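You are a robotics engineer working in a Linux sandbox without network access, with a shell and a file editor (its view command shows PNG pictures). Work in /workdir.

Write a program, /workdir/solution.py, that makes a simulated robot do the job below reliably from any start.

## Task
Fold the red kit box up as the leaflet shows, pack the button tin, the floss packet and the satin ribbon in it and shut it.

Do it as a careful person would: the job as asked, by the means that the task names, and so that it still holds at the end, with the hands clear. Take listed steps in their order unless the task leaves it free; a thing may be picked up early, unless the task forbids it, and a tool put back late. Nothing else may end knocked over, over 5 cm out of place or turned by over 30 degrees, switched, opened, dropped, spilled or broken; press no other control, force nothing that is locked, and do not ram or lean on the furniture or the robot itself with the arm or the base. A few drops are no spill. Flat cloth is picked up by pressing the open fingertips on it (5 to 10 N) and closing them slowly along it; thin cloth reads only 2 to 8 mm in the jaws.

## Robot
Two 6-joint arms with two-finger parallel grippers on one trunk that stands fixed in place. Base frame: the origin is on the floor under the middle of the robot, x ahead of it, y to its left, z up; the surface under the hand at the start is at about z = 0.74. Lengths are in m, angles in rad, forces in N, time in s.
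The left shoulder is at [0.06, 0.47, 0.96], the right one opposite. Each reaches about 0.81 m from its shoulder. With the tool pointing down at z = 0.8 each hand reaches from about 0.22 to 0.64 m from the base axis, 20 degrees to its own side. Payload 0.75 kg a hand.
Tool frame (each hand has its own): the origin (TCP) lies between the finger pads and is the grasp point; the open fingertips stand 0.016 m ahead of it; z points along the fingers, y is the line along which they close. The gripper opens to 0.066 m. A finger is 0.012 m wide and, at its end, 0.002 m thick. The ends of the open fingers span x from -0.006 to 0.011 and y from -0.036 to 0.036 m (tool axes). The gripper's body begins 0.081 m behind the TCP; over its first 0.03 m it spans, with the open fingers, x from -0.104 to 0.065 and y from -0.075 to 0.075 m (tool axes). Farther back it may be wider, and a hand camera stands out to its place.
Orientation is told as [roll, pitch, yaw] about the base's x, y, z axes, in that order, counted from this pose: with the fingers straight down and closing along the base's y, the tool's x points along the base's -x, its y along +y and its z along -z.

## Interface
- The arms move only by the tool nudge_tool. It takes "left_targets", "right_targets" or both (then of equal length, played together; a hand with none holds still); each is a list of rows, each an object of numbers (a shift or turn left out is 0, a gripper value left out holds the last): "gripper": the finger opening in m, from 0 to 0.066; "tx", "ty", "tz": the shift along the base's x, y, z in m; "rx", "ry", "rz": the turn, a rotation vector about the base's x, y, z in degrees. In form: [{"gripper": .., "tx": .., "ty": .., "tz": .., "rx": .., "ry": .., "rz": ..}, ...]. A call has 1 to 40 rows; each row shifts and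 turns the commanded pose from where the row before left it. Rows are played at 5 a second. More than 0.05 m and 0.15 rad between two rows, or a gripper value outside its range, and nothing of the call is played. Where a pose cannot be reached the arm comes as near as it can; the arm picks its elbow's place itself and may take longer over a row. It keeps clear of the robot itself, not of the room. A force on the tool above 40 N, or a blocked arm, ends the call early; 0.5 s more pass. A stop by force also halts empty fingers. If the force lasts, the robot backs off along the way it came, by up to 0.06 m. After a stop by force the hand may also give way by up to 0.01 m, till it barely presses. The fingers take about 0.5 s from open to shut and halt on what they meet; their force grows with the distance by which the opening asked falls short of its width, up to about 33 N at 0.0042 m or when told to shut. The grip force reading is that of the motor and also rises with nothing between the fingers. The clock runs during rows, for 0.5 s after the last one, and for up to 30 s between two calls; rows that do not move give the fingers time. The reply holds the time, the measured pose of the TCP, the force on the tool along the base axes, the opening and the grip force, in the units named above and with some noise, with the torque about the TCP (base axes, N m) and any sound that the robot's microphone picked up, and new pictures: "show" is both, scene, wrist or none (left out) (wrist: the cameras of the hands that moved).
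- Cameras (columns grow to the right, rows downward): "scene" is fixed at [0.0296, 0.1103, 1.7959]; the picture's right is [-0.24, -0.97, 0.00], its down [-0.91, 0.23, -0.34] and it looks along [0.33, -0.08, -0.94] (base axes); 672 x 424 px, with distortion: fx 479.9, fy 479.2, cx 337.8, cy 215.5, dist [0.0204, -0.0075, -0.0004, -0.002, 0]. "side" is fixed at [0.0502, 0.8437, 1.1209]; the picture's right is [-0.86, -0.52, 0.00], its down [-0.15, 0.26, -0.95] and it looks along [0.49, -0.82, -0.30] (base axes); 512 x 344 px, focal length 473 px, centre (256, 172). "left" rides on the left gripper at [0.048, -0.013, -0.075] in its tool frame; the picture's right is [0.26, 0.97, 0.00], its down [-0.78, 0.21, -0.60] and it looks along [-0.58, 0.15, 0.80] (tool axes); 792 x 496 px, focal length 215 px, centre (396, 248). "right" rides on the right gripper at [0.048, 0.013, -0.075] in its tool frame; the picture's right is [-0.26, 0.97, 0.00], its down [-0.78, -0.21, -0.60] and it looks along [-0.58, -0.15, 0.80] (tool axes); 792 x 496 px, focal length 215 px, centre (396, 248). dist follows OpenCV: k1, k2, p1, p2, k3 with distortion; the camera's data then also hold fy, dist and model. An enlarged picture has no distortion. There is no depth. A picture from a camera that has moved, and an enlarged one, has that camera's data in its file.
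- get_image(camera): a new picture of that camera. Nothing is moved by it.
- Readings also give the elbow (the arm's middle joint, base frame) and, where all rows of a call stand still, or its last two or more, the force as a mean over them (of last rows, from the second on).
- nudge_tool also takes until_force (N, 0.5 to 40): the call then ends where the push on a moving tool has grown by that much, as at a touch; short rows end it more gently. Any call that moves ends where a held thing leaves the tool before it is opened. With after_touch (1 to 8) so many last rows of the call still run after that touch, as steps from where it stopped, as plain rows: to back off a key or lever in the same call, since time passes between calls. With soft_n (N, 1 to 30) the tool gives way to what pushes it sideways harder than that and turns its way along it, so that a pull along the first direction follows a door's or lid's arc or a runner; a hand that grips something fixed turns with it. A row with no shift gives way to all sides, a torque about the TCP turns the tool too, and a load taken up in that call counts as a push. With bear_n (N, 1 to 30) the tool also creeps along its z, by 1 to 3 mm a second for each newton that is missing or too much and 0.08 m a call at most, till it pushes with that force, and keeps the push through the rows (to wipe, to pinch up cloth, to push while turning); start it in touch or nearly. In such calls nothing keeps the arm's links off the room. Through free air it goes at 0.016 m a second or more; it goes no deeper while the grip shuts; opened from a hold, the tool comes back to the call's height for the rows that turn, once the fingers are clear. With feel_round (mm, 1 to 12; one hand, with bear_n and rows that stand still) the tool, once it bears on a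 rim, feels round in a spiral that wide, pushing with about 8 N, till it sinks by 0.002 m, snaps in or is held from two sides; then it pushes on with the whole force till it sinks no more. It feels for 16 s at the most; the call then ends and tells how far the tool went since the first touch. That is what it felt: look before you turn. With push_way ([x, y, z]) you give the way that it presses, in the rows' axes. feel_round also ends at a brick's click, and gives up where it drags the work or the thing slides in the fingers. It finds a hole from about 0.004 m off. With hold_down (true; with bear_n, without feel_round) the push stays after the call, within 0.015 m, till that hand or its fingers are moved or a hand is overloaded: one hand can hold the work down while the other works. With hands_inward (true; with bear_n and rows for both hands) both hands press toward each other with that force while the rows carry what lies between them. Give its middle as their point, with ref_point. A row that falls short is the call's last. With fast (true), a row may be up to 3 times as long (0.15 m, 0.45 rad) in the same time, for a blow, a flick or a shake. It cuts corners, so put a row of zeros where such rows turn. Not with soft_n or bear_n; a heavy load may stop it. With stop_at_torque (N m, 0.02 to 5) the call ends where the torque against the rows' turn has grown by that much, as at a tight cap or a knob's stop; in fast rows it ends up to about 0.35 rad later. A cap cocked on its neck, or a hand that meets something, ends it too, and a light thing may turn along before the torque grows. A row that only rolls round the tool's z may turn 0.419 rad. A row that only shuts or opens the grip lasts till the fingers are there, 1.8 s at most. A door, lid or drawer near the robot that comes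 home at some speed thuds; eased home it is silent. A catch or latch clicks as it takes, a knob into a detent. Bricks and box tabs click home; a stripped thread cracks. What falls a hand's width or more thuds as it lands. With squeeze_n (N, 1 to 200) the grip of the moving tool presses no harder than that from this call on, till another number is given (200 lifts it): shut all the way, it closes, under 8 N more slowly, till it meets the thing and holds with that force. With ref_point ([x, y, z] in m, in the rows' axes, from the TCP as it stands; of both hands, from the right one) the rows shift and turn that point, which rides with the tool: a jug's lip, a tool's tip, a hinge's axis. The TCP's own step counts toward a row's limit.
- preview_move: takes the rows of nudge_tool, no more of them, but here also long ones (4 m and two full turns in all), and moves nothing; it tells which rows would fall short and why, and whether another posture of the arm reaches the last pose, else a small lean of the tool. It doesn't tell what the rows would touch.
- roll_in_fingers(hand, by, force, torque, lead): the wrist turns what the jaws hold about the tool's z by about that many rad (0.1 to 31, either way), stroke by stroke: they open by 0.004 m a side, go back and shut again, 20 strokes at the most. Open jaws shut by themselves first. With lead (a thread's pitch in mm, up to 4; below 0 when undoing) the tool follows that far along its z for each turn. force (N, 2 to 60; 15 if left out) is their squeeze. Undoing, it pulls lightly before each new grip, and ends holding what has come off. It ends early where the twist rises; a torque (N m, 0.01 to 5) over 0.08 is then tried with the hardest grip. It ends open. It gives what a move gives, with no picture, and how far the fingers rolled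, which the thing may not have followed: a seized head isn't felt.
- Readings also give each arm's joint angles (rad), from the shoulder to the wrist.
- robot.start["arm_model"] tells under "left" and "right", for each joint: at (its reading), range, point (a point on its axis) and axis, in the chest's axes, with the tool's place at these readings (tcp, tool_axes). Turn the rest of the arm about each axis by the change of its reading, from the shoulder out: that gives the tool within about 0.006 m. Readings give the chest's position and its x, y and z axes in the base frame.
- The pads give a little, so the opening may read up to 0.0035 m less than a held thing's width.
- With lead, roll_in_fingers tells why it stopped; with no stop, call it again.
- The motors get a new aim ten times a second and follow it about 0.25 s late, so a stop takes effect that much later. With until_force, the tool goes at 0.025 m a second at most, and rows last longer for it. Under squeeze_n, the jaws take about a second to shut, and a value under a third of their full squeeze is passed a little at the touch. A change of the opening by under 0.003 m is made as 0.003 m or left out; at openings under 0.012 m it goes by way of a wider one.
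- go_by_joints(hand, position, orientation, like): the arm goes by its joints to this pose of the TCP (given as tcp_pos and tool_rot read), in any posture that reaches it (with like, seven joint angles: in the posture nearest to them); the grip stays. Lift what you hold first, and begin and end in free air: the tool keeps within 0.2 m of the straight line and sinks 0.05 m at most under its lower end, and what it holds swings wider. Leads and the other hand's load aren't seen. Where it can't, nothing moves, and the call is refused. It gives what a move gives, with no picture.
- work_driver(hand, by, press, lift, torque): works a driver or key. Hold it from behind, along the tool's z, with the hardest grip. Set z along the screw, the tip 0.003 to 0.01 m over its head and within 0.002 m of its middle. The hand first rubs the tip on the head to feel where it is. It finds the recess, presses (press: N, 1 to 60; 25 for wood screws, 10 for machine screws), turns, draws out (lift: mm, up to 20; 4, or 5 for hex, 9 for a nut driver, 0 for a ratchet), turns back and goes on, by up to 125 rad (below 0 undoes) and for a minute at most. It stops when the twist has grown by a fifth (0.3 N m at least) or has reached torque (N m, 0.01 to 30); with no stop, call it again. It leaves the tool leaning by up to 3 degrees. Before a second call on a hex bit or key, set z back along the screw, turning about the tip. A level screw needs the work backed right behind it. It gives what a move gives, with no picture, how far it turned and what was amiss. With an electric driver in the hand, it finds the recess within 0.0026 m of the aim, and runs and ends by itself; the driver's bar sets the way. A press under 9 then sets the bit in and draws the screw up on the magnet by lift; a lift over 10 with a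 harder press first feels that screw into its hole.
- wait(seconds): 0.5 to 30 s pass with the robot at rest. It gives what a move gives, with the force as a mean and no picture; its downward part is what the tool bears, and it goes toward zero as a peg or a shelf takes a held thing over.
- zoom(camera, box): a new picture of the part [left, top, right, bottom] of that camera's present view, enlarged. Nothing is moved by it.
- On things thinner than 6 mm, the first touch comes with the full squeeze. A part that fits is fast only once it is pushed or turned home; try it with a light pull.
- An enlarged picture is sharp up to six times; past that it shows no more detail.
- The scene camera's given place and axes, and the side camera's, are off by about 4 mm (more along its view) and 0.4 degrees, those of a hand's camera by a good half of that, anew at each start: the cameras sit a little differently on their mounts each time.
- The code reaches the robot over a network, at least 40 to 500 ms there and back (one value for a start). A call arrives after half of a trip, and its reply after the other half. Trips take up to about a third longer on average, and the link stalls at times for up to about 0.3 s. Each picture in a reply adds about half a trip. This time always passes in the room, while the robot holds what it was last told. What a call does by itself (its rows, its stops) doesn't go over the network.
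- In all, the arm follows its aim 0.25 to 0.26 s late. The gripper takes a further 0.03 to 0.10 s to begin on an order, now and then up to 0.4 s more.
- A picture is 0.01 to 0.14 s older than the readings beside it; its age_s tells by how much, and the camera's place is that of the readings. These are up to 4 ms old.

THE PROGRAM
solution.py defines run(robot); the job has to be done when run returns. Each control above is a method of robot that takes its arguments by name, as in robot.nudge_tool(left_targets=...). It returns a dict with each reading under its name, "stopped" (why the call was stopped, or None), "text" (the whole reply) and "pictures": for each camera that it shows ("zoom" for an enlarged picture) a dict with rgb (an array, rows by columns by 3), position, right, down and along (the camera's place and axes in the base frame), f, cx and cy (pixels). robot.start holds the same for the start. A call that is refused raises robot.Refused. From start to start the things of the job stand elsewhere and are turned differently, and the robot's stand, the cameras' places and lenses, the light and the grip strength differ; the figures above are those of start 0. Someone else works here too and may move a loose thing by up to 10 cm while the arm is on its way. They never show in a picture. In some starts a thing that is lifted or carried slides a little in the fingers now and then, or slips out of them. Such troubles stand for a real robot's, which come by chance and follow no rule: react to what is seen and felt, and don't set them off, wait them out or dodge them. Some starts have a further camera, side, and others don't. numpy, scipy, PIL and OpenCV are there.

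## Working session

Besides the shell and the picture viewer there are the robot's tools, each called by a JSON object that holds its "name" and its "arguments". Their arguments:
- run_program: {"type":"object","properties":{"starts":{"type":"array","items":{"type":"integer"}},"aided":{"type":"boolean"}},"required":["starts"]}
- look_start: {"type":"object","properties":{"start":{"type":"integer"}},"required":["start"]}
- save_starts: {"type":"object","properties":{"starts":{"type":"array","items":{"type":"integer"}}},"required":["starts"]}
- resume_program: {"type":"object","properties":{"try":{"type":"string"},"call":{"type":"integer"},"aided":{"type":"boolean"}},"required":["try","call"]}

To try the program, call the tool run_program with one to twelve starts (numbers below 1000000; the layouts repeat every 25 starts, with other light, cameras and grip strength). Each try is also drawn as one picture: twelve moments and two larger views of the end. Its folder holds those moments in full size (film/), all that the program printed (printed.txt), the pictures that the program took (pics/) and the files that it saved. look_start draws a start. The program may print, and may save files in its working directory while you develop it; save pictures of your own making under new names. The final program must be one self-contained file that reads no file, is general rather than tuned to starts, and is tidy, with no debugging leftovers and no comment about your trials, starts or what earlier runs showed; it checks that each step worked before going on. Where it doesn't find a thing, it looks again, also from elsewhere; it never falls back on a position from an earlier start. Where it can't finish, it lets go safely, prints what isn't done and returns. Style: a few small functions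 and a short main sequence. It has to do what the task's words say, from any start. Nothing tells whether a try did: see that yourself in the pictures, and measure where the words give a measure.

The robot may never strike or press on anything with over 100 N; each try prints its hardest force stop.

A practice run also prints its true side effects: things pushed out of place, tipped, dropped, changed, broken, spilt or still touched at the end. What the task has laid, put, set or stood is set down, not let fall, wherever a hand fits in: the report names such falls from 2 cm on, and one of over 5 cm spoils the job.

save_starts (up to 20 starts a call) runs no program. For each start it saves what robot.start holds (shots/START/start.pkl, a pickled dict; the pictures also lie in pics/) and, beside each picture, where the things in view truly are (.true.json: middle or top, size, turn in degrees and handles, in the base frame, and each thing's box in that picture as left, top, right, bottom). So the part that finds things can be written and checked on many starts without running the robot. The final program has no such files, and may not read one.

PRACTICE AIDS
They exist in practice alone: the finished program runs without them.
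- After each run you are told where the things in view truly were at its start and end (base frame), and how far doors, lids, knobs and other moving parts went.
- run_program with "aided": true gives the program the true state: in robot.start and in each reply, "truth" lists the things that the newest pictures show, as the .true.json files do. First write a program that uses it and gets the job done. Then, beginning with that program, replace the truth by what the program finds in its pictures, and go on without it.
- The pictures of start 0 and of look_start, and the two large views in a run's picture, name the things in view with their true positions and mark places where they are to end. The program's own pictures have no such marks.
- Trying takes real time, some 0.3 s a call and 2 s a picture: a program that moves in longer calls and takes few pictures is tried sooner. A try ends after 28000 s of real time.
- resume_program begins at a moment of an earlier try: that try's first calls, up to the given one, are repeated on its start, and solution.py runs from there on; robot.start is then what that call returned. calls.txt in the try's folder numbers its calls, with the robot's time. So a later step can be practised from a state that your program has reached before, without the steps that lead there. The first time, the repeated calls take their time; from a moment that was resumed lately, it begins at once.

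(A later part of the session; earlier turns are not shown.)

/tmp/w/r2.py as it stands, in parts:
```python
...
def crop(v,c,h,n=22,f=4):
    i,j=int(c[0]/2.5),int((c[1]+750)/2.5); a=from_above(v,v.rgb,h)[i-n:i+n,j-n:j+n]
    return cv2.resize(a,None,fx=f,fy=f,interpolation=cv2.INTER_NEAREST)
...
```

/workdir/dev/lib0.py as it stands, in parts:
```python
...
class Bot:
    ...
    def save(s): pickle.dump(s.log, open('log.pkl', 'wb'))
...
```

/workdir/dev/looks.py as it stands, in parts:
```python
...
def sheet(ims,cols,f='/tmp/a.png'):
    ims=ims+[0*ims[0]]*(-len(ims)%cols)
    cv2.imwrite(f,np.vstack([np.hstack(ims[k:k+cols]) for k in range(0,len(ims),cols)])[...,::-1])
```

```bash
cd /workdir; cat src/a_geom.py src/d_vision.py
```

```text
"""Fold the red kit box, pack the tin, the floss and the ribbon, and shut it.

Lengths are in mm and angles in degrees, except joint angles (rad).
"""
from contextlib import contextmanager, suppress
from functools import partial
from itertools import combinations, product

import cv2
import numpy as np
from scipy.optimize import least_squares
from scipy.spatial.transform import Rotation

TABLE = 740.0
X, Y, Z = np.eye(3)
inv, norm = np.linalg.inv, np.linalg.norm


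class Trouble(Exception):
    """A step did not work."""


class Slip(Trouble):
    """The robot has halted because something left the fingers."""


# ---------------------------------------------------------------- geometry

def unit(v):
    return np.asarray(v, float) / norm(v)


def pose(p=(0, 0, 0), R=np.eye(3)):
    T = np.eye(4)
    T[:3, :3], T[:3, 3] = R, p
    return T


def carry(T, points):
    return np.asarray(points) @ T[:3, :3].T + T[:3, 3]


def twist(x):
    """Pose from a shift and a rotation vector in degrees."""
    return pose(x[:3], cv2.Rodrigues(np.radians(np.asarray(x[3:6], float)))[0])


def turn(axis, angle, about=(0, 0, 0)):
    T = twist([0, 0, 0, *(angle * unit(axis))])
    return pose(about - T[:3, :3] @ about, T[:3, :3])


def rotation_between(A, B):
    return np.degrees(Rotation.from_matrix(B[:3, :3] @ A[:3, :3].T).as_rotvec())


def blend(A, B, share):
    R = twist([0, 0, 0, *(share * rotation_between(A, B))])[:3, :3] @ A[:3, :3]
    return pose(A[:3, 3] + share * (B[:3, 3] - A[:3, 3]), R)


def way_between(A, B):
    steps = 1 + int(max(norm(B[:3, 3] - A[:3, 3]) / 6, norm(rotation_between(A, B)) / 3))
    return [blend(A, B, (k + 1) / steps) for k in range(steps)]


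def raised(T, by):
    return pose(by * Z) @ T


# ------------------------------------------------------------------ vision

class View:
    """A picture with its camera."""

    def __init__(self, picture):
        self.rgb = picture["rgb"]
        U, _, V = np.linalg.svd(np.array([picture["right"], picture["down"], picture["along"]]).T)
        self.camera = pose(1000 * np.array(picture["position"]), U @ V)
        self.focal = np.array([picture["f"], picture.get("fy", picture["f"])])
        self.centre = np.array([picture["cx"], picture["cy"]]) - 0.5
        self.dist = picture.get("dist", [0] * 5)
        self.log = np.log(cv2.GaussianBlur(self.rgb.astype("f"), (0, 0), 0.7) + 6)
        self.redness = self.log @ np.float32([1, -1.5, 0.5])
        dark = (self.log[..., 0] < np.log(120)) & (self.log[..., 0] - self.log[..., 2] < 0.55)
        item = self.log[..., 1:].max(axis=-1) - self.log[..., 0] > 0.3
        self.votes = np.where(dark | item, 0, np.where(self.redness > 0.45, 1, -1)).astype("f")

    def project(self, points, camera=None):
        p = carry(inv(self.camera if camera is None else camera), points)
        x, y = np.moveaxis(p[..., :2] / np.maximum(p[..., 2:], 1), -1, 0)
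        k1, k2, p1, p2, k3 = self.dist
        r = np.minimum(x * x + y * y, 2)
        s = 1 + r * (k1 + r * (k2 + r * k3))
        bent = [x * s + 2 * p1 * x * y + p2 * (r + 2 * x * x), y * s + p1 * (r + 2 * y * y) + 2 * p2 * x * y]
        return np.stack(bent, -1) * self.focal + self.centre

    def through(self, pixels):
        """Points on the lines of sight of these pixels."""
        rays = np.insert((pixels - self.centre) / self.focal, 2, 1, axis=-1)
        return carry(self.camera, 100 * rays)

    def shows(self, pixels):
        return np.all((pixels > 1) & (pixels < np.array(self.rgb.shape[1::-1]) - 2), axis=-1)


def sample(image, pixels):
    return cv2.remap(image, pixels.astype("f"), None, cv2.INTER_LINEAR, borderMode=cv2.BORDER_REPLICATE)


def outline_samples(spacing=3.0):
    """Points along all panels' edges: the panel's number, the point, the outward normal."""
    found = []
    for number, (name, (_, _, _, outline)) in enumerate(PANELS.items()):
        for corners, sign in [(outline, 1)] + [(slot[::-1], -1) for slot in SLOTS if name == "base"]:
            corners = np.c_[corners, np.zeros(len(corners))]
            for a, b in zip(corners, np.roll(corners, -1, 0)):
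                count = int(norm(b - a) / spacing)
                normal = sign * np.cross(unit(b - a), Z)
                found += [(number, a + (b - a) * (k + 0.5) / count, normal) for k in range(count)]
    return [np.array(column) for column in zip(*found)]


def blank_map():
    """The flat blank at two pixels a millimetre: each panel's number, and -1 beside it."""
    chart = np.full((1600, 1600), -1, np.int16)
    shapes = [(panel[3], number) for number, panel in enumerate(PANELS.values())] + [(s, -1) for s in SLOTS]
    for corners, number in shapes:
        cv2.fillPoly(chart, [np.int32(np.round(2 * np.array(corners) + 800))], number)
    return chart


EDGE_PANEL, EDGE_POINT, EDGE_NORMAL = outline_samples()
BLANK = blank_map()


def first_hit(frames, eye, points):
    """The panel that each ray from the eye through a point meets first (-1: none), and how far off."""
    panel, depth = np.full(len(points), -1), np.full(len(points), np.inf)
    for number, frame in enumerate(inv(frames)):
        start, ray = carry(frame, eye), (points - eye) @ frame[:3, :3].T
        t = -start[2] / (ray[:, 2] + 1e-9)
        column, row = np.clip(2 * (start + t[:, None] * ray)[:, :2] + 800.5, 0, 1599).astype(int).T
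        hit = (BLANK[row, column] == number) & (t > 0) & (t < depth)
        panel[hit], depth[hit] = number, t[hit]
    return panel, depth


def panel_frames(box):
    return np.array([box.panel(name) for name in PANELS])


def placed(frames, points, which=slice(None)):
    T = frames[EDGE_PANEL[which]]
    return np.einsum("nij,nj->ni", T[:, :3, :3], points) + T[:, :3, 3]


def visible_edges(view, camera, box):
    """The edge samples that should show: indices, flat points, pixels, normals, card behind them."""
    frames, eye = panel_frames(box), camera[:3, 3]
    middle, faces = placed(frames, EDGE_POINT), frames[EDGE_PANEL, :3, 2]
    facing = np.sum(faces * (eye - middle), axis=1) / norm(eye - middle, axis=1)
    flat = EDGE_POINT + np.sign(facing)[:, None] * Z * CARD / 2
    pixels = view.project(placed(frames, flat), camera)
    along = view.project(placed(frames, flat + np.cross(Z, EDGE_NORMAL)), camera) - pixels
    outward = view.project(placed(frames, flat + EDGE_NORMAL), camera) - pixels
    normals = along[:, ::-1] * [1, -1] / (norm(along, axis=1)[:, None] + 1e-9)
    normals *= np.sign(np.sum(normals * outward, axis=1))[:, None]
    hidden = first_hit(frames, eye, placed(frames, EDGE_POINT - EDGE_NORMAL))[1] < 0.99
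    behind = first_hit(frames, eye, placed(frames, EDGE_POINT + 3 * EDGE_NORMAL))[0]
    alike = (behind >= 0) & (abs(np.sum(faces * frames[behind, :3, 2], axis=1)) > 0.9)
    ahead = carry(inv(camera), middle)[:, 2] > 20
    which = np.flatnonzero(ahead & view.shows(pixels) & ~hidden & ~alike)
    return which, flat[which], pixels[which], normals[which], behind[which] >= 0


def edge_offsets(view, pixels, normals, on_card, reach):
    """How far along each normal the picture has the card's edge; NaN where it has none."""
    steps = np.arange(-reach - 2, reach + 2.1, 0.5)
    line = pixels[:, None] + steps[None, :, None] * normals[:, None]
    red, light = sample(view.redness, line), sample(view.log[..., 0], line)
    votes = sample(view.votes, line) * view.shows(line)
    inner, outer = votes[:, :-8], votes[:, 8:]
    reddening, dimming = red[:, 3:-5] - red[:, 5:-3], light[:, 3:-5] - light[:, 5:-3]
    border = (inner > 0.5) & (outer < -0.5) & (red[:, :-8] - red[:, 8:] > 0.3)
    fold = (np.maximum(inner, outer) > 0.5) & (np.minimum(abs(inner), abs(outer)) > 0.3)
    slope = np.where(on_card[:, None], fold * (np.hypot(reddening, dimming) - 0.03), border * reddening)
    steps, index = steps[4:-4], np.arange(len(pixels))
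    best = np.argmax(slope * np.exp(-0.5 * (steps / reach) ** 2), axis=1)
    around = np.arange(-2, 3)
    weight = np.maximum(slope[index[:, None], np.clip(best[:, None] + around, 0, len(steps) - 1)], 0) ** 2
    offsets = steps[best] + 0.5 * weight @ around / (weight.sum(axis=1) + 1e-9)
    return np.where(slope[index, best] > 0.03, offsets, np.nan)


def fit_edges(view, model, sigma, reaches=(40, 28, 18, 12, 8, 5, 3, 3)):
    """Fit model(x) -> (camera, box) to the picture. Returns x and its covariance."""
    sigma = np.array(sigma, float)
    x, covariance = 0 * sigma, np.diag(sigma ** 2)
    for reach in reaches:
        which, flat, pixels, normals, on_card = visible_edges(view, *model(x))
        if len(which) < 10:
            break
        offsets = edge_offsets(view, pixels, normals, on_card, reach)
        ok = ~np.isnan(offsets)
        slopes = []
        for nudge in 0.01 * np.eye(len(x)):
            camera, box = model(x + nudge)
            moved = view.project(placed(panel_frames(box), flat[ok], which[ok]), camera) - pixels[ok]
            slopes.append(np.sum(moved * normals[ok], axis=1) / 0.01)
        J, step, scale = np.array(slopes).T, 0 * x, max(0.8, reach / 5)
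        for _ in range(8):
            error = offsets[ok] - J @ step
            weight = np.where(on_card[ok], 0.1, 0.25) / (scale ** 2 + error ** 2)
            covariance = inv(J.T @ (weight[:, None] * J) + np.diag(sigma ** -2))
            step = covariance @ (J.T @ (weight * offsets[ok]) - x / sigma ** 2)
        x = x + step
    return x, covariance


PIVOT = pose(90 * Z)


def fit_camera(view, box):
    """Move the view's camera to where the box's outline shows it. Returns the covariance about the pivot."""
    pivot = view.camera @ PIVOT

    def model(x):
        return pivot @ twist(x) @ inv(PIVOT), box

    x, covariance = fit_edges(view, model, [15, 15, 15, 4, 4, 4])
    view.camera = model(x)[0]
    return covariance


def shifted(box, x):
    """The box moved on the table by x, y and a turn."""
    return Box(pose([x[0], x[1], 0]) @ turn(Z, x[2], box.frame[:3, 3]) @ box.frame, box.angles)


def agreement(view, box):
    """The share of the box's outline, where no hand hides it, that the picture confirms."""
    _, _, pixels, normals, on_card = visible_edges(view, view.camera, box)
    if not len(pixels):
        return 0
    beside = sample(view.votes, np.array([pixels - 4 * normals, pixels + 4 * normals]))
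    plain = ~on_card & np.all(abs(beside) > 0.5, axis=0)
    return np.sum(plain & ~np.isnan(edge_offsets(view, pixels, normals, on_card, 3))) / max(20, plain.sum())


def likeness(view, box):
    """How well the picture shows the box in this shape: by its red area and by its edges."""
    _, _, pixels, normals, on_card = visible_edges(view, view.camera, box)
    if not len(pixels):
        return 0
    grid = np.mgrid[:view.rgb.shape[1]:6, :view.rgb.shape[0]:6].reshape(2, -1).T
    columns, rows = grid[first_hit(panel_frames(box), view.camera[:3, 3], view.through(grid))[0] >= 0].T
    found = ~np.isnan(edge_offsets(view, pixels, normals, on_card, 2))
    return 3 * view.votes[rows, columns].sum() + np.sum(found - 0.5 * abs(sample(view.votes, pixels[None])[0]))


def crease_range(name):
    low = -60 if "ear" in name.split() else 0
    return low, {"inner": 184, "front": 97, "back": 97, "lid": 97}.get(name, 116)


def scan(view, box, creases):
    """Try these creases at all angles. Two shapes can look alike, so keep the best one and its best rival."""
    trials = product(*(range(*crease_range(name), 4 * len(creases)) for name in creases))
    ranked = sorted(trials, key=lambda angles: -likeness(view, box.folded(dict(zip(creases, angles)))))
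    rivals = [angles for angles in ranked if norm(np.subtract(angles, ranked[0])) > 14]
    return [box.folded(dict(zip(creases, angles))) for angles in ranked[:1] + rivals[:1]]


def refine(view, box, doubt, creases):
    """Fit the box's place, so far good to `doubt` mm, these creases, and those that still stand loose."""
    loose = [name for name in PANELS if ("side" in name or "ear" in name or name in ("front", "inner"))
             and box.angles["inner"] < 170 and max(box.angles[name], box.angles[PANELS[name][0]]) > 35]
    names = sorted({*creases, *loose})

    def model(x):
        return view.camera, shifted(box, x).folded({name: box.angles[name] + a for name, a in zip(names, x[3:])})

    sigma = [doubt, doubt, doubt / 3] + [8 if name in (*creases, "inner") else 3 for name in names]
    reaches = [reach for reach in (30, 20, 12, 8, 5, 3, 3) if reach <= max(8, 3 * doubt)]
    return model(fit_edges(view, model, sigma, reaches)[0])[1]


# The table as seen from above: rows run along x and columns along y.
MAP_STEP = 2.5
MAP_X, MAP_Y = np.arange(0, 900, MAP_STEP), np.arange(-750, 750, MAP_STEP)
MAP = np.stack(np.meshgrid(MAP_X, MAP_Y, indexing="ij"), -1)
ON_TABLE = (abs(MAP[..., 1]) < 660) & (MAP[..., 0] > 170)


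def level(places, height):
    return np.insert(places, 2, TABLE + height, axis=-1)


def from_above(view, image, height=0.0):
    """A picture laid on a level plane; zero where it shows nothing, or only at a grazing angle."""
    points = level(MAP, height)
    pixels, rays = view.project(points), points - view.camera[:3, 3]
    laid = sample(image, pixels)
    laid[~view.shows(pixels) | (rays @ view.camera[:3, 2] < 20) | (norm(rays, axis=-1) > -2.2 * rays[..., 2])] = 0
    return laid


def find_box(view, shapes):
    """Where on the table one of these shapes lies, or None."""
    votes = cv2.copyMakeBorder(from_above(view, view.votes), 160, 160, 160, 160, cv2.BORDER_CONSTANT)
    trials = []
    for box in shapes:
        places = MAP[:320, :320] - MAP[160, 160] + box.frame[:2, 3]
        hit = first_hit(panel_frames(box), view.camera[:3, 3], level(places, 0).reshape(-1, 3))[0]
        outline = (hit >= 0).reshape(320, 320).astype("f")
        for yaw in np.arange(-70, 71, 2.0):
            template = cv2.warpAffine(outline, cv2.getRotationMatrix2D((160, 160), yaw, 1), (320, 320))
            _, score, _, (column, row) = cv2.minMaxLoc(cv2.matchTemplate(votes, template, cv2.TM_CCORR))
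            shift = np.array([row * MAP_STEP, MAP_Y[0] + column * MAP_STEP]) - box.frame[:2, 3]
            trials.append((score / outline.sum(), shifted(box, [*shift, yaw])))
    score, box = max(trials, key=lambda trial: trial[0])
    return box if score > 0.4 else None


TIN, FLOSS, SPOOL = "button tin", "floss packet", "satin ribbon"
ITEMS = {TIN: (70, 42), FLOSS: (85, 36), SPOOL: (50, 50)}
ITEM_HEIGHT = 18


def bare_table(view):
    """Where the view shows the table's wood."""
    red, green, blue = np.moveaxis(from_above(view, view.log), -1, 0)
    return (red - blue > 0.5) & (red > green) & (from_above(view, view.votes) < 0)


def far_obstacles(view):
    """Where, far out on the table, something larger than the items stands, such as the leaflet."""
    _, patch, stats, _ = cv2.connectedComponentsWithStats(np.uint8(bare_table(view)), connectivity=4)
    wood = (patch > 0) & (stats[patch, cv2.CC_STAT_AREA] > 2400)  # smaller patches of its colour are print
    covered = np.uint8((from_above(view, view.log[..., 0]) > 0) & ~wood & (MAP[..., 0] > 580))
    return MAP[cv2.morphologyEx(covered, cv2.MORPH_OPEN, np.ones((25, 25))) > 0]


def mean_under(image, mask):
    return cv2.filter2D(image, -1, np.float32(mask / mask.sum()))


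def ring_mean(image, inner=9, outer=19):
    radius = norm(MAP[:29, :29] - MAP[14, 14], axis=-1)
    return mean_under(image, (inner <= radius) & (radius <= outer))


def ring_spread(image, *radii):
    return np.sqrt(abs(ring_mean(image ** 2, *radii) - ring_mean(image, *radii) ** 2))


def peak(score, least):
    return np.r_[MAP.reshape(-1, 2)[score.argmax()], 0] if score.max() > least else None


def oblong(name, yaw, margin):
    places = (MAP[:51, :51] - MAP[25, 25]) @ about_z(np.radians(yaw))[:2, :2]
    return np.clip(0.5 + np.min(np.array(ITEMS[name]) / 2 + margin - abs(places), axis=-1) / MAP_STEP, 0, 1)


def find_oblong(view, name, height, colour):
    """Find an item by its colour and size. Glare and the fingers count neither for nor against."""
    warm = (view.log[..., 0] - view.log[..., 2] > 0.45) & (view.log[..., 0] > np.log(70))
    top, bottom = (cv2.morphologyEx(from_above(view, np.float32(np.where(colour, 1, -1 * warm)), h),
                                    cv2.MORPH_CLOSE, np.ones((5, 5))) for h in (height, height - ITEM_HEIGHT))
    votes = np.minimum(top, bottom)
    coloured, yaws = np.maximum(votes, 0), np.arange(0, 180, 6)
    scores = np.array([mean_under(votes, oblong(name, yaw, 0))
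                       - mean_under(coloured, oblong(name, yaw, 14) - oblong(name, yaw, 6)) for yaw in yaws])
    scores *= ON_TABLE
    if scores.max() < 0.35:
        return None
    turns, rows, columns = good = np.nonzero(scores > scores.max() - 0.05)
    weights = scores[good] - scores.max() + 0.05
    yaw = np.angle(weights @ np.exp(2j * np.radians(yaws[turns])), deg=True) / 2
    return np.r_[weights @ MAP[rows, columns] / weights.sum(), yaw]


def find_spool(view, height, expected):
    """The ribbon's spool has a yellow label with a white middle and a white rim."""
    red, green, blue = np.moveaxis(from_above(view, view.log, height), -1, 0)
    pale = blue - 0.7 * green
    label, rim = ring_mean(pale), ring_mean(pale, 22.3, 24.6)
    contrast = np.minimum(ring_mean(pale, 0, 4) - label, 2 * (rim - label))
    score = contrast / (ring_spread(pale) + 0.03)
    score += 0.9 * (norm(MAP - expected[:2], axis=-1) < 20)
    yellow = (ring_mean(red) > np.log(60)) & (ring_mean(green - blue) > 0.15) & (ring_mean(red - green) < 0.55)
    return peak(score * (ON_TABLE & yellow), 2.3)


def find_white_disc(view, height):
    """Upside down or in glare, the spool is a plain white disc."""
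    red, _, blue = np.moveaxis(from_above(view, view.log, height), -1, 0)
    pale, disc, around = blue - red, (0, 21), (28, 34)
    contrast = ring_mean(pale, *disc) - ring_mean(pale, *around)
    score = contrast / (2 * ring_spread(pale, *disc) + ring_spread(pale, *around) + 0.03)
    white = (ring_mean(blue, *disc) > np.log(80)) & (abs(ring_mean(pale, *disc)) < 0.5)
    return peak(score * (ON_TABLE & white), 2)


def find_item(view, name, expected=0 * Z, height=ITEM_HEIGHT):
    """An item's x, y and turn, or None."""
    red, green, blue = np.moveaxis(view.log, -1, 0)
    if name == TIN:
        return find_oblong(view, name, height, (blue - red > 0.25) & (blue - green > 0.18))
    if name == FLOSS:
        return find_oblong(view, name, height, (green - red > 0.25) & (green - blue > 0.25))
    place = find_spool(view, height, expected)
    return find_white_disc(view, height) if place is None else place
```

```bash
cd /workdir; awk 'NR>=170' runs/092_start207/calls.txt | cut -c1-150 | head -150; ls runs/092_start207/pics | grep png | tr '\n' ' '
```

```text
170 515.8 s wait
171 518.1 s nudge_tool
172 522.7 s nudge_tool
173 523.1 s get_image
174 528.5 s nudge_tool
175 531.7 s nudge_tool
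176 540.5 s wait
177 542.8 s nudge_tool
178 547.4 s nudge_tool
179 547.8 s get_image
180 553.2 s nudge_tool
181 556.4 s nudge_tool
182 565.2 s wait
183 567.5 s nudge_tool
184 572.2 s nudge_tool
185 572.5 s get_image
186 573.4 s get_image
187 577.1 s nudge_tool
188 581.4 s nudge_tool
189 584.8 s nudge_tool
190 588.4 s nudge_tool
191 591.1 s nudge_tool
192 594.2 s nudge_tool
193 597.3 s nudge_tool
194 597.7 s get_image
195 598.3 s get_image
196 603.0 s nudge_tool
197 606.5 s nudge_tool
198 610.1 s nudge_tool
199 612.8 s nudge_tool
200 616.0 s nudge_tool
201 619.0 s nudge_tool
202 619.3 s get_image
203 619.9 s get_image
204 624.5 s nudge_tool
205 626.8 s nudge_tool
206 630.2 s nudge_tool
207 633.5 s nudge_tool
208 636.7 s nudge_tool
209 639.9 s nudge_tool
210 645.8 s nudge_tool
211 649.0 s nudge_tool
212 651.2 s nudge_tool
213 657.5 s nudge_tool
214 659.5 s nudge_tool
215 664.0 s nudge_tool
216 665.7 s nudge_tool
217 670.8 s nudge_tool
218 671.1 s get_image
219 677.5 s nudge_tool
220 680.0 s nudge_tool
221 682.3 s nudge_tool
222 685.5 s nudge_tool
223 688.8 s nudge_tool
224 691.9 s nudge_tool
225 695.1 s nudge_tool
226 701.0 s nudge_tool
227 704.2 s nudge_tool
228 706.5 s nudge_tool
229 707.7 s nudge_tool
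230 709.5 s nudge_tool
231 714.3 s nudge_tool
232 716.8 s nudge_tool
233 718.3 s nudge_tool
234 720.2 s nudge_tool
235 726.3 s nudge_tool
236 731.0 s nudge_tool
237 731.3 s get_image
238 731.9 s get_image
239 738.4 s nudge_tool
240 740.6 s nudge_tool
241 743.9 s nudge_tool
242 747.1 s nudge_tool
243 750.1 s nudge_tool
244 753.4 s nudge_tool
245 759.2 s nudge_tool
246 762.5 s nudge_tool
247 764.7 s nudge_tool
248 766.0 s nudge_tool
249 767.8 s nudge_tool
250 772.5 s nudge_tool
251 775.0 s nudge_tool
252 776.5 s nudge_tool
253 778.3 s nudge_tool
254 784.4 s nudge_tool
255 789.0 s nudge_tool
256 789.4 s get_image
257 790.0 s get_image
258 794.8 s nudge_tool
259 798.4 s nudge_tool
260 802.3 s nudge_tool
261 804.9 s nudge_tool
262 808.0 s nudge_tool
263 811.1 s nudge_tool
264 811.4 s get_image
265 812.0 s get_image
266 816.8 s nudge_tool
267 820.3 s nudge_tool
268 824.0 s nudge_tool
269 826.7 s nudge_tool
270 829.8 s nudge_tool
271 833.0 s nudge_tool
272 833.3 s get_image
273 833.9 s get_image
274 838.7 s nudge_tool
275 841.0 s nudge_tool
276 844.4 s nudge_tool
277 847.6 s nudge_tool
278 850.7 s nudge_tool
279 853.9 s nudge_tool
280 859.7 s nudge_tool
281 863.0 s nudge_tool
282 865.2 s nudge_tool
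283 866.5 s nudge_tool
284 868.4 s nudge_tool
285 873.2 s nudge_tool
286 875.6 s nudge_tool
287 877.1 s nudge_tool
288 878.9 s nudge_tool
289 885.0 s nudge_tool
290 889.8 s nudge_tool
291 890.1 s get_image
292 895.9 s nudge_tool
293 897.4 s nudge_tool
294 897.8 s get_image
295 903.1 s nudge_tool
296 903.4 s get_image
297 905.0 s nudge_tool
298 906.9 s nudge_tool
299 912.1 s nudge_tool
300 913.4 s nudge_tool
301 915.2 s nudge_tool
302 916.6 s nudge_tool
303 921.4 s nudge_tool
304 921.7 s get_image
305 927.4 s nudge_tool
306 928.8 s nudge_tool
307 929.1 s get_image
308 934.5 s nudge_tool
309 935.0 s get_image
310 936.5 s nudge_tool
311 938.4 s nudge_tool
312 943.6 s nudge_tool
313 944.9 s nudge_tool
314 946.8 s nudge_tool
315 948.2 s nudge_tool
000_left.png 000_right.png 000_scene.png 000_side.png 004_scene.png 006_left.png 009_left.png 012_left.png 015_left.png 018_left.png 022_right.png 025_right.png 027_right.png 030_right.png 033_right.png 036_scene.png 037_scene.png 038_scene.png 048_left.png 049_scene.png 054_left.png 061_left.png 068_left.png 076_left.png 077_scene.png 088_left.png 089_scene.png 093_left.png 100_left.png 107_left.png 108_scene.png 113_left.png 121_left.png 123_left.png 131_left.png 132_scene.png 141_left.png 142_scene.png 144_left.png 152_left.png 158_left.png 163_left.png 169_left.png 175_left.png 185_left.png 186_scene.png 191_left.png 198_left.png 199_scene.png 204_left.png 211_left.png 218_left.png 224_left.png 225_scene.png 233_left.png 234_scene.png 241_left.png 242_scene.png 258_left.png 278_left.png 279_scene.png 298_left.png 299_scene.png 306_left.png 307_scene.png 314_left.png 315_scene.png 334_left.png 337_scene.png 339_left.png 347_left.png 350_scene.png 352_left.png 
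```

```bash
cd /workdir; cat > /tmp/w/sheet.py <<'E'
import sys,numpy as np,cv2
from PIL import Image
d=sys.argv[1]; ims=[]
for n in sys.argv[2:]:
    im=np.array(Image.open(f'/workdir/runs/{d}/pics/{n}.png').convert('RGB').crop((146,0,646,376)).resize((440,330))); cv2.putText(im,n,(5,20),0,0.6,(255,255,255),2); ims.append(im)
while len(ims)%4: ims.append(0*ims[0])
Image.fromarray(np.vstack([np.hstack(ims[k:k+4]) for k in range(0,len(ims),4)])).save('/tmp/w/sheet.png')
E
python3 /tmp/w/sheet.py 092_start207 144_left 152_left 158_left 163_left 169_left 175_left 185_left 191_left 198_left 204_left 211_left 218_left 224_left 233_left 241_left 258_left 278_left 298_left 334_left 339_left; awk 'NR>=110 && NR<170' runs/092_start207/calls.txt | tr '\n' ';' | sed 's/nudge_tool/n/g'; cat dev/mk.py; cat dev/all.py; cat dev/roll.py
```

```text
110 326.0 s get_image;111 326.6 s get_image;112 329.5 s n;113 329.8 s get_image;114 334.9 s n;115 337.2 s n;116 342.0 s n;117 346.3 s n;118 348.1 s n;119 352.8 s n;120 353.1 s get_image;121 356.4 s n;122 360.7 s n;123 362.6 s n;124 367.3 s n;125 367.6 s get_image;126 371.2 s n;127 375.6 s n;128 377.4 s n;129 382.1 s n;130 382.6 s get_image;131 386.3 s n;132 390.6 s n;133 392.4 s n;134 397.0 s n;135 397.4 s get_image;136 400.8 s n;137 405.0 s n;138 406.9 s n;139 411.6 s n;140 412.0 s get_image;141 415.3 s n;142 418.5 s n;143 420.8 s n;144 424.5 s n;145 429.6 s n;146 438.5 s wait;147 442.0 s n;148 446.8 s n;149 447.3 s get_image;150 448.2 s get_image;151 452.1 s n;152 456.0 s n;153 458.3 s n;154 459.7 s n;155 460.0 s get_image;156 465.9 s n;157 469.4 s n;158 478.2 s wait;159 480.7 s n;160 485.6 s n;161 485.9 s get_image;162 487.1 s get_image;163 490.9 s n;164 494.2 s n;165 496.4 s n;166 497.8 s n;167 498.1 s get_image;168 503.7 s n;169 506.9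 s n;"""mk.py script.py [snapname try...]: build solution.py for a dev run"""
import sys,glob,pickle,base64
s=''.join(open(f).read() for f in sorted(glob.glob('/workdir/src/[a-y]_*.py')))+open('/workdir/dev/harness.py').read()
res=[]
for t in sys.argv[3:]:
    d=glob.glob(f'/workdir/runs/{t}*')[0]; snaps,_,calls=pickle.load(open(d+'/dev.pkl','rb')); n,blob=snaps[sys.argv[2]]
    q=[r['left_joint angles']+r['right_joint angles'] for k,_,_,r in calls if k<=n and 'left_joint angles' in r][-1]
    res.append((q,n,base64.b64encode(blob).decode())); print('resume',d.split('/')[-1],'call',n)
s+=f'RESUME = {res!r}\nFROM = {(sys.argv+[None])[2]!r}\n'+open(sys.argv[1]).read()
compile(s,'solution.py','exec'); open('/workdir/solution.py','w').write(s)
def script(job): steps(job)
_roll_over, _pinch_hem, _hfd = roll_over, pinch_hem, hold_front_down
def angles(job):
    job.view(job.front); t = true_box(job)[0].angles
    return ' '.join(f'{abbr(n)}={t[n]:.0f}' for n in ('front', 'rim', 'inner', 'far side', 'near side', 'far front ear', 'near front ear'))
def hold_front_down(job):
    up = job.box.angles['front'] > 10; _hfd(job)
    if up: print('  held', angles(job))
def roll_over(job):
    ok = _roll_over(job); a = job.front
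    print(f"  roll ok={ok} z{carry(a.tool, 16 * Z)[2] - TABLE:.0f} Fz{force(job, a)[2]:.0f} w{a.opening:.0f}", angles(job))
    return ok
def script(job): steps(job, 'lock')
```

View /tmp/w/sheet.png

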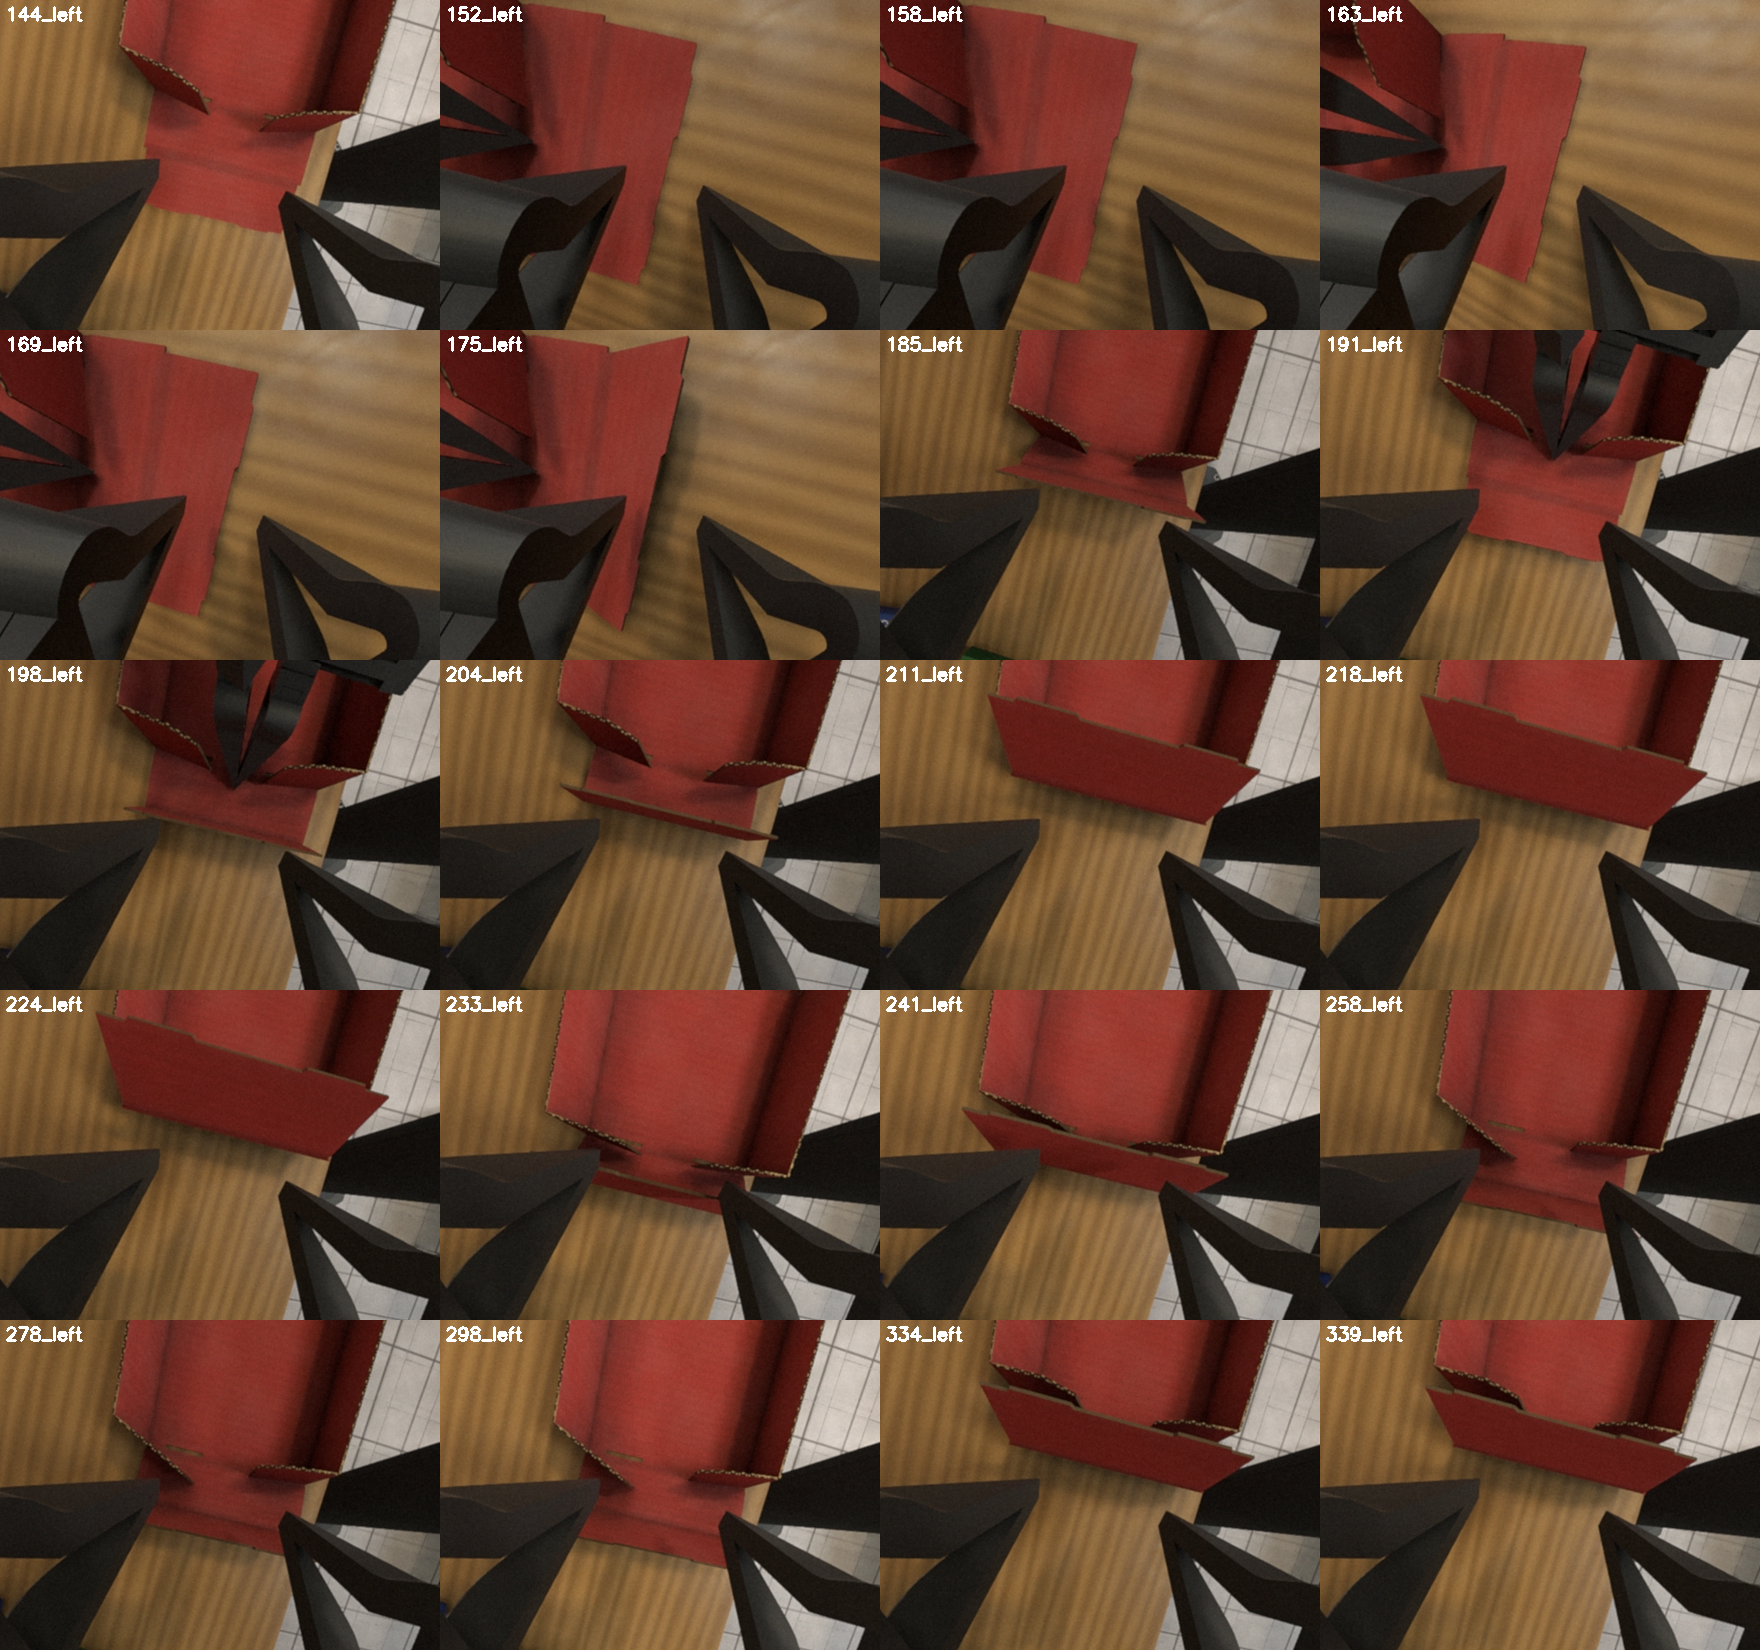

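```bash
cd /workdir; ls dev | tr '\n' ' '; echo; ls -t /tmp/w/*.py | head -30 | tr '\n' ' '; echo; cat dev/harness.py; cat runs/092_start207/pics/211_left.json | tr -d ' \n'
```

```text
afresh.py all.py b.py check.py common.py drop.py e1.py e2.py e3.py e4.py e5.py e6.py harness.py jam.py jam2.py jam3.py kin.py lib0.py lib1.py lift.py looks.py mk.py mont.py off.py order.py p.sh post.py q.sh r61.py r63.py r65.py r71.py r72.py relock.py replay.py roll.py s1.py s10.py s11.py s12.py s2.py s3.py s4.py s5.py s6.py s7.py s8.py s9.py show.sh solution_059.py solution_067_clean.py solution_073_clean.py solution_074_clean.py solution_078_clean.py solution_079_clean.py solution_083_clean.py solution_091_clean.py src_079 src_082 src_083 src_089 src_091 tolock.py vis0.py 
/tmp/w/sheet.py /tmp/w/ends.py /tmp/w/rim2.py /tmp/w/rim.py /tmp/w/s5.py /tmp/w/e3.py /tmp/w/e2.py /tmp/w/pinch.py /tmp/w/calls.py /tmp/w/e1.py /tmp/w/hf.py /tmp/w/q.py /tmp/w/e4.py /tmp/w/lifts.py /tmp/w/dry.py /tmp/w/pobs.py /tmp/w/p91.py /tmp/w/p134.py /tmp/w/mont.py /tmp/w/p47.py /tmp/w/p108.py /tmp/w/rp.py /tmp/w/holes.py /tmp/w/sb.py /tmp/w/flange.py /tmp/w/new.py /tmp/w/t_way.py /tmp/w/hid.py /tmp/w/e62.py /tmp/w/aim.py 

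# ======================= DEV HARNESS =======================
import pickle, traceback, base64, inspect, time
np.set_printoptions(precision=1, suppress=True, linewidth=220)
def short_name(n, side):
    n = n[12:]; r, l = ('near', 'far') if side > 0 else ('far', 'near')
    n = n.replace('right', r).replace('left', l).replace('lid wing', 'wing')
    return {'front wall': 'front', 'wall top': 'rim', 'inner wall': 'inner', 'back wall': 'back', 'lid flap': 'flap'}.get(n, n)
class Proxy:
    def __init__(s, robot): s.r = robot; s.start = robot.start; s.Refused = robot.Refused; s.n = 0; s.truth = robot.start.get('truth'); s.last = robot.start; s.snaps = {}; s.looks = []; s.calls = []; s.known = {}
    def __getattr__(s, name):
        def f(**kw):
            r = getattr(s.r, name)(**kw); s.n += 1
            if r.get('pictures'): s.truth = r.get('truth'); s.known.update({t['name']: t for t in s.truth or []})
            if 'clock' in r: s.last = r
            s.calls.append((s.n, name, kw, {k: v for k, v in r.items() if k != 'pictures'}))
            if r.get('heard') or r['stopped']: print(f'  #{s.n} !!', (r['stopped'] or '')[:150], r.get('heard') or '', where())
            return r
        return f
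def where(): return '<'.join([s.function for s in inspect.stack(0)[2:9] if s.function not in ('send', 'go', 'play', 'f', 'look', 'survey', 'persist', 'run', '<lambda>')][:3])
def true_box(job):
    side = job.side; T = job.robot.truth or []; ang = dict(job.box.angles); piv = {}; c = None
    for t in T:
        if t['name'] == 'red kit box': c = t
        elif 'now' in t and t['name'].startswith('red kit box'):
            n = short_name(t['name'], side)
            if n in PANELS: piv[n] = 1000 * np.array(t['pivot'])
    for k, t in job.robot.known.items():
        if 'now' in t and k.startswith('red kit box'): ang[short_name(k, side)] = t['now']
    if 'red kit box inner wall' in job.robot.known: ang['inner'] += ang['rim']
    G = getattr(job, 'G', np.eye(4)); b0 = Box(inv(G) @ job.box.frame, ang)
    def f(x):
        b = shifted(b0, x); e = [x * 1e-3]
        if c: e.append(b.frame[:2, 3] - 1000 * np.array(c['centre'][:2]))
        for n, p in piv.items():
            e.append(np.cross(p - b.spot(n, 0, 0), b.way(np.cross(PANELS[n][1], Z), n)) * (1 if PANELS[n][0] == 'base' or abs(ang[PANELS[n][0]]) < 2 else 0.3))
        return np.concatenate(e)
    return Box(G @ shifted(b0, least_squares(f, np.zeros(3)).x).frame, ang), c, set(piv)
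def abbr(n): return ''.join(w[0] for w in n.split()) if ' ' in n else n
def place_of(b): return f"({b.frame[0,3]:.0f},{b.frame[1,3]:.0f},{b.yaw:.1f})"
def brief(b): return place_of(b) + ' ' + ' '.join(f"{abbr(n)}={a:.0f}" for n, a in b.angles.items() if abs(a) > 1.5)
_look, _agreement, _play, _find_item, _persist, _adjust = look, agreement, play, find_item, persist, adjust
LAST = {}; VERB = [0]
def agreement(view, box):
    LAST.update(view=view, box=box, agree=_agreement(view, box)); return LAST['agree']
def look(job, arm, *creases, doubt=3):
    belief = (job.box.frame, dict(job.box.angles)); LAST.pop('agree', None)
    try: _look(job, arm, *creases, doubt=doubt)
    finally:
        if 'agree' in LAST:
            e = LAST['box']; b, c, seen = true_box(job); d = e.frame[:2, 3] - b.frame[:2, 3]
            job.robot.looks.append(dict(n=job.robot.n, arm=arm.name, camera=LAST['view'].camera, creases=creases, belief=belief, true=(b.frame, dict(b.angles)), seen=seen, doubt=doubt))
            odd = norm(d) > 3 or abs(e.yaw - b.yaw) > 1.2
            print(f'  #{job.robot.n} {"F" if arm is job.front else "L"}', *(f'{abbr(n)} {e.angles[n]:.0f}/{b.angles[n]:.0f}' for n in creases + ('flap',) * ('lid' in creases)), place_of(e) if odd or not creases else '',
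                  f'ERR {d} {e.yaw - b.yaw:.1f}' if odd else '', f"a={LAST['agree']:.2f}" if LAST['agree'] < 0.7 else '', f"tilt {c['tilt']}" if c and c['tilt'] else '')
def adjust(job, shots):
    LAST['cal'] = (len(shots), round(_adjust(job, shots), 1)); return LAST['cal'][1]
def find_item(view, name, *a):
    p = _find_item(view, name, *a); r = JOB.robot; t = r.known.get(name); w = where(); tp = t and carry(getattr(JOB, 'G', np.eye(4)), 1000 * np.array(t['centre']))
    e = p[:2] - tp[:2] if t and p is not None else None
    if not {'clear_table', 'check_contents'} & set(w.split('<')[:2]) and 'contents_show' not in w or (e is not None and norm(e) > 12):
        print(f'  #{r.n} {name.split()[1]}', p if p is None else p.round(), f'err {e}' if e is not None and norm(e) > 2.5 else '', f"true {tp} {t['yaw']} tilt {t['tilt']}" if t and (p is None or t['tilt']) else '', w.replace('sight<', '').split('<')[0])
    return p
def play(plans, **o):
    try: _play(plans, **o)
    finally:
      for self in plans:
        r = self.robot.last; e = self.tool[:3, 3] - self.goal[:3, 3]
        if VERB[0]: print(f"#{self.robot.n} t={r['clock']:.0f} {self.name[0]} {where()} err{e} rot{rotation_between(self.goal, self.tool)} F{np.array(r[self.name+'_wrist_force'])} w={self.opening:.1f}")
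def snap(job, name):
    st = {k: v for k, v in job.__dict__.items() if k not in ('robot', 'arms', 'box')}
    job.robot.snaps[name] = (job.robot.n, pickle.dumps((st, [{k: v for k, v in a.__dict__.items() if k not in ('robot', 'other')} for a in job.arms], job.box.frame, job.box.angles)))
def restore(job, n, blob):
    st, arms, frame, angles = pickle.loads(base64.b64decode(blob)); job.__dict__.update(st); job.box = Box(frame, angles); job.robot.n = n
    for a, d in zip(job.arms, arms): a.__dict__.update(d)
NAMES = 'cal near far ears front inner stand lock fear near_ear back7 fwing nwing flap back tin floss ribbon shut'.split()
def steps(job, last=None):
    for name, (_, place, step) in list(zip(NAMES, STEPS))[NAMES.index(FROM) + 1 if FROM in NAMES else 0:]:
        if not persist(job, place, step): print('GAVE UP', name); break
        if name == 'cal': job.G = job.box.frame @ inv(true_box(job)[0].frame); print('  cal', LAST['cal'], 'side', job.side, place_of(job.box), 'G', job.box.frame[:2, 3] - carry(inv(job.G), job.box.frame[:3, 3])[:2])
        snap(job, name); print(f'== {name} #{job.robot.n} t={job.robot.last["clock"]:.0f}')
        if name == last: return
    let_go(job); job.scene(); print('END', brief(true_box(job)[0]), f't={job.robot.last["clock"]:.0f}')
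def tip_in_box(job, arm, finger=None):
    T = arm.tool; return carry(inv(job.box.frame), T[:3, 3] + fingertip(T[:3, :3], arm.opening, finger, [-Z])) + [0, 0, CARD / 2]
def force(job, arm): return inv(job.box.frame)[:3, :3] @ job.robot.last[arm.name + '_wrist_force']
def run(robot):
    global JOB
    robot = Proxy(robot); JOB = job = Job(robot)
    try:
        if RESUME: restore(job, *min(RESUME, key=lambda r: norm(np.subtract(r[0], robot.start['left_joint angles'] + robot.start['right_joint angles'])))[1:])
        if RESUME: snap(job, 'resumed')
        script(job)
    except Exception: print(traceback.format_exc())
    pickle.dump((robot.snaps, robot.looks, robot.calls), open('dev.pkl', 'wb'))
    print('\n' * 3000)
{"position":[0.4201,0.1509,0.946],"right":[-0.965,-0.2471,0.0879],"down":[-0.2358,0.9641,0.1221],"along":[-0.1149,0.0971,-0.9886],"f":215.1,"cx":396.0,"cy":248.0,"age_s":0.044}
```

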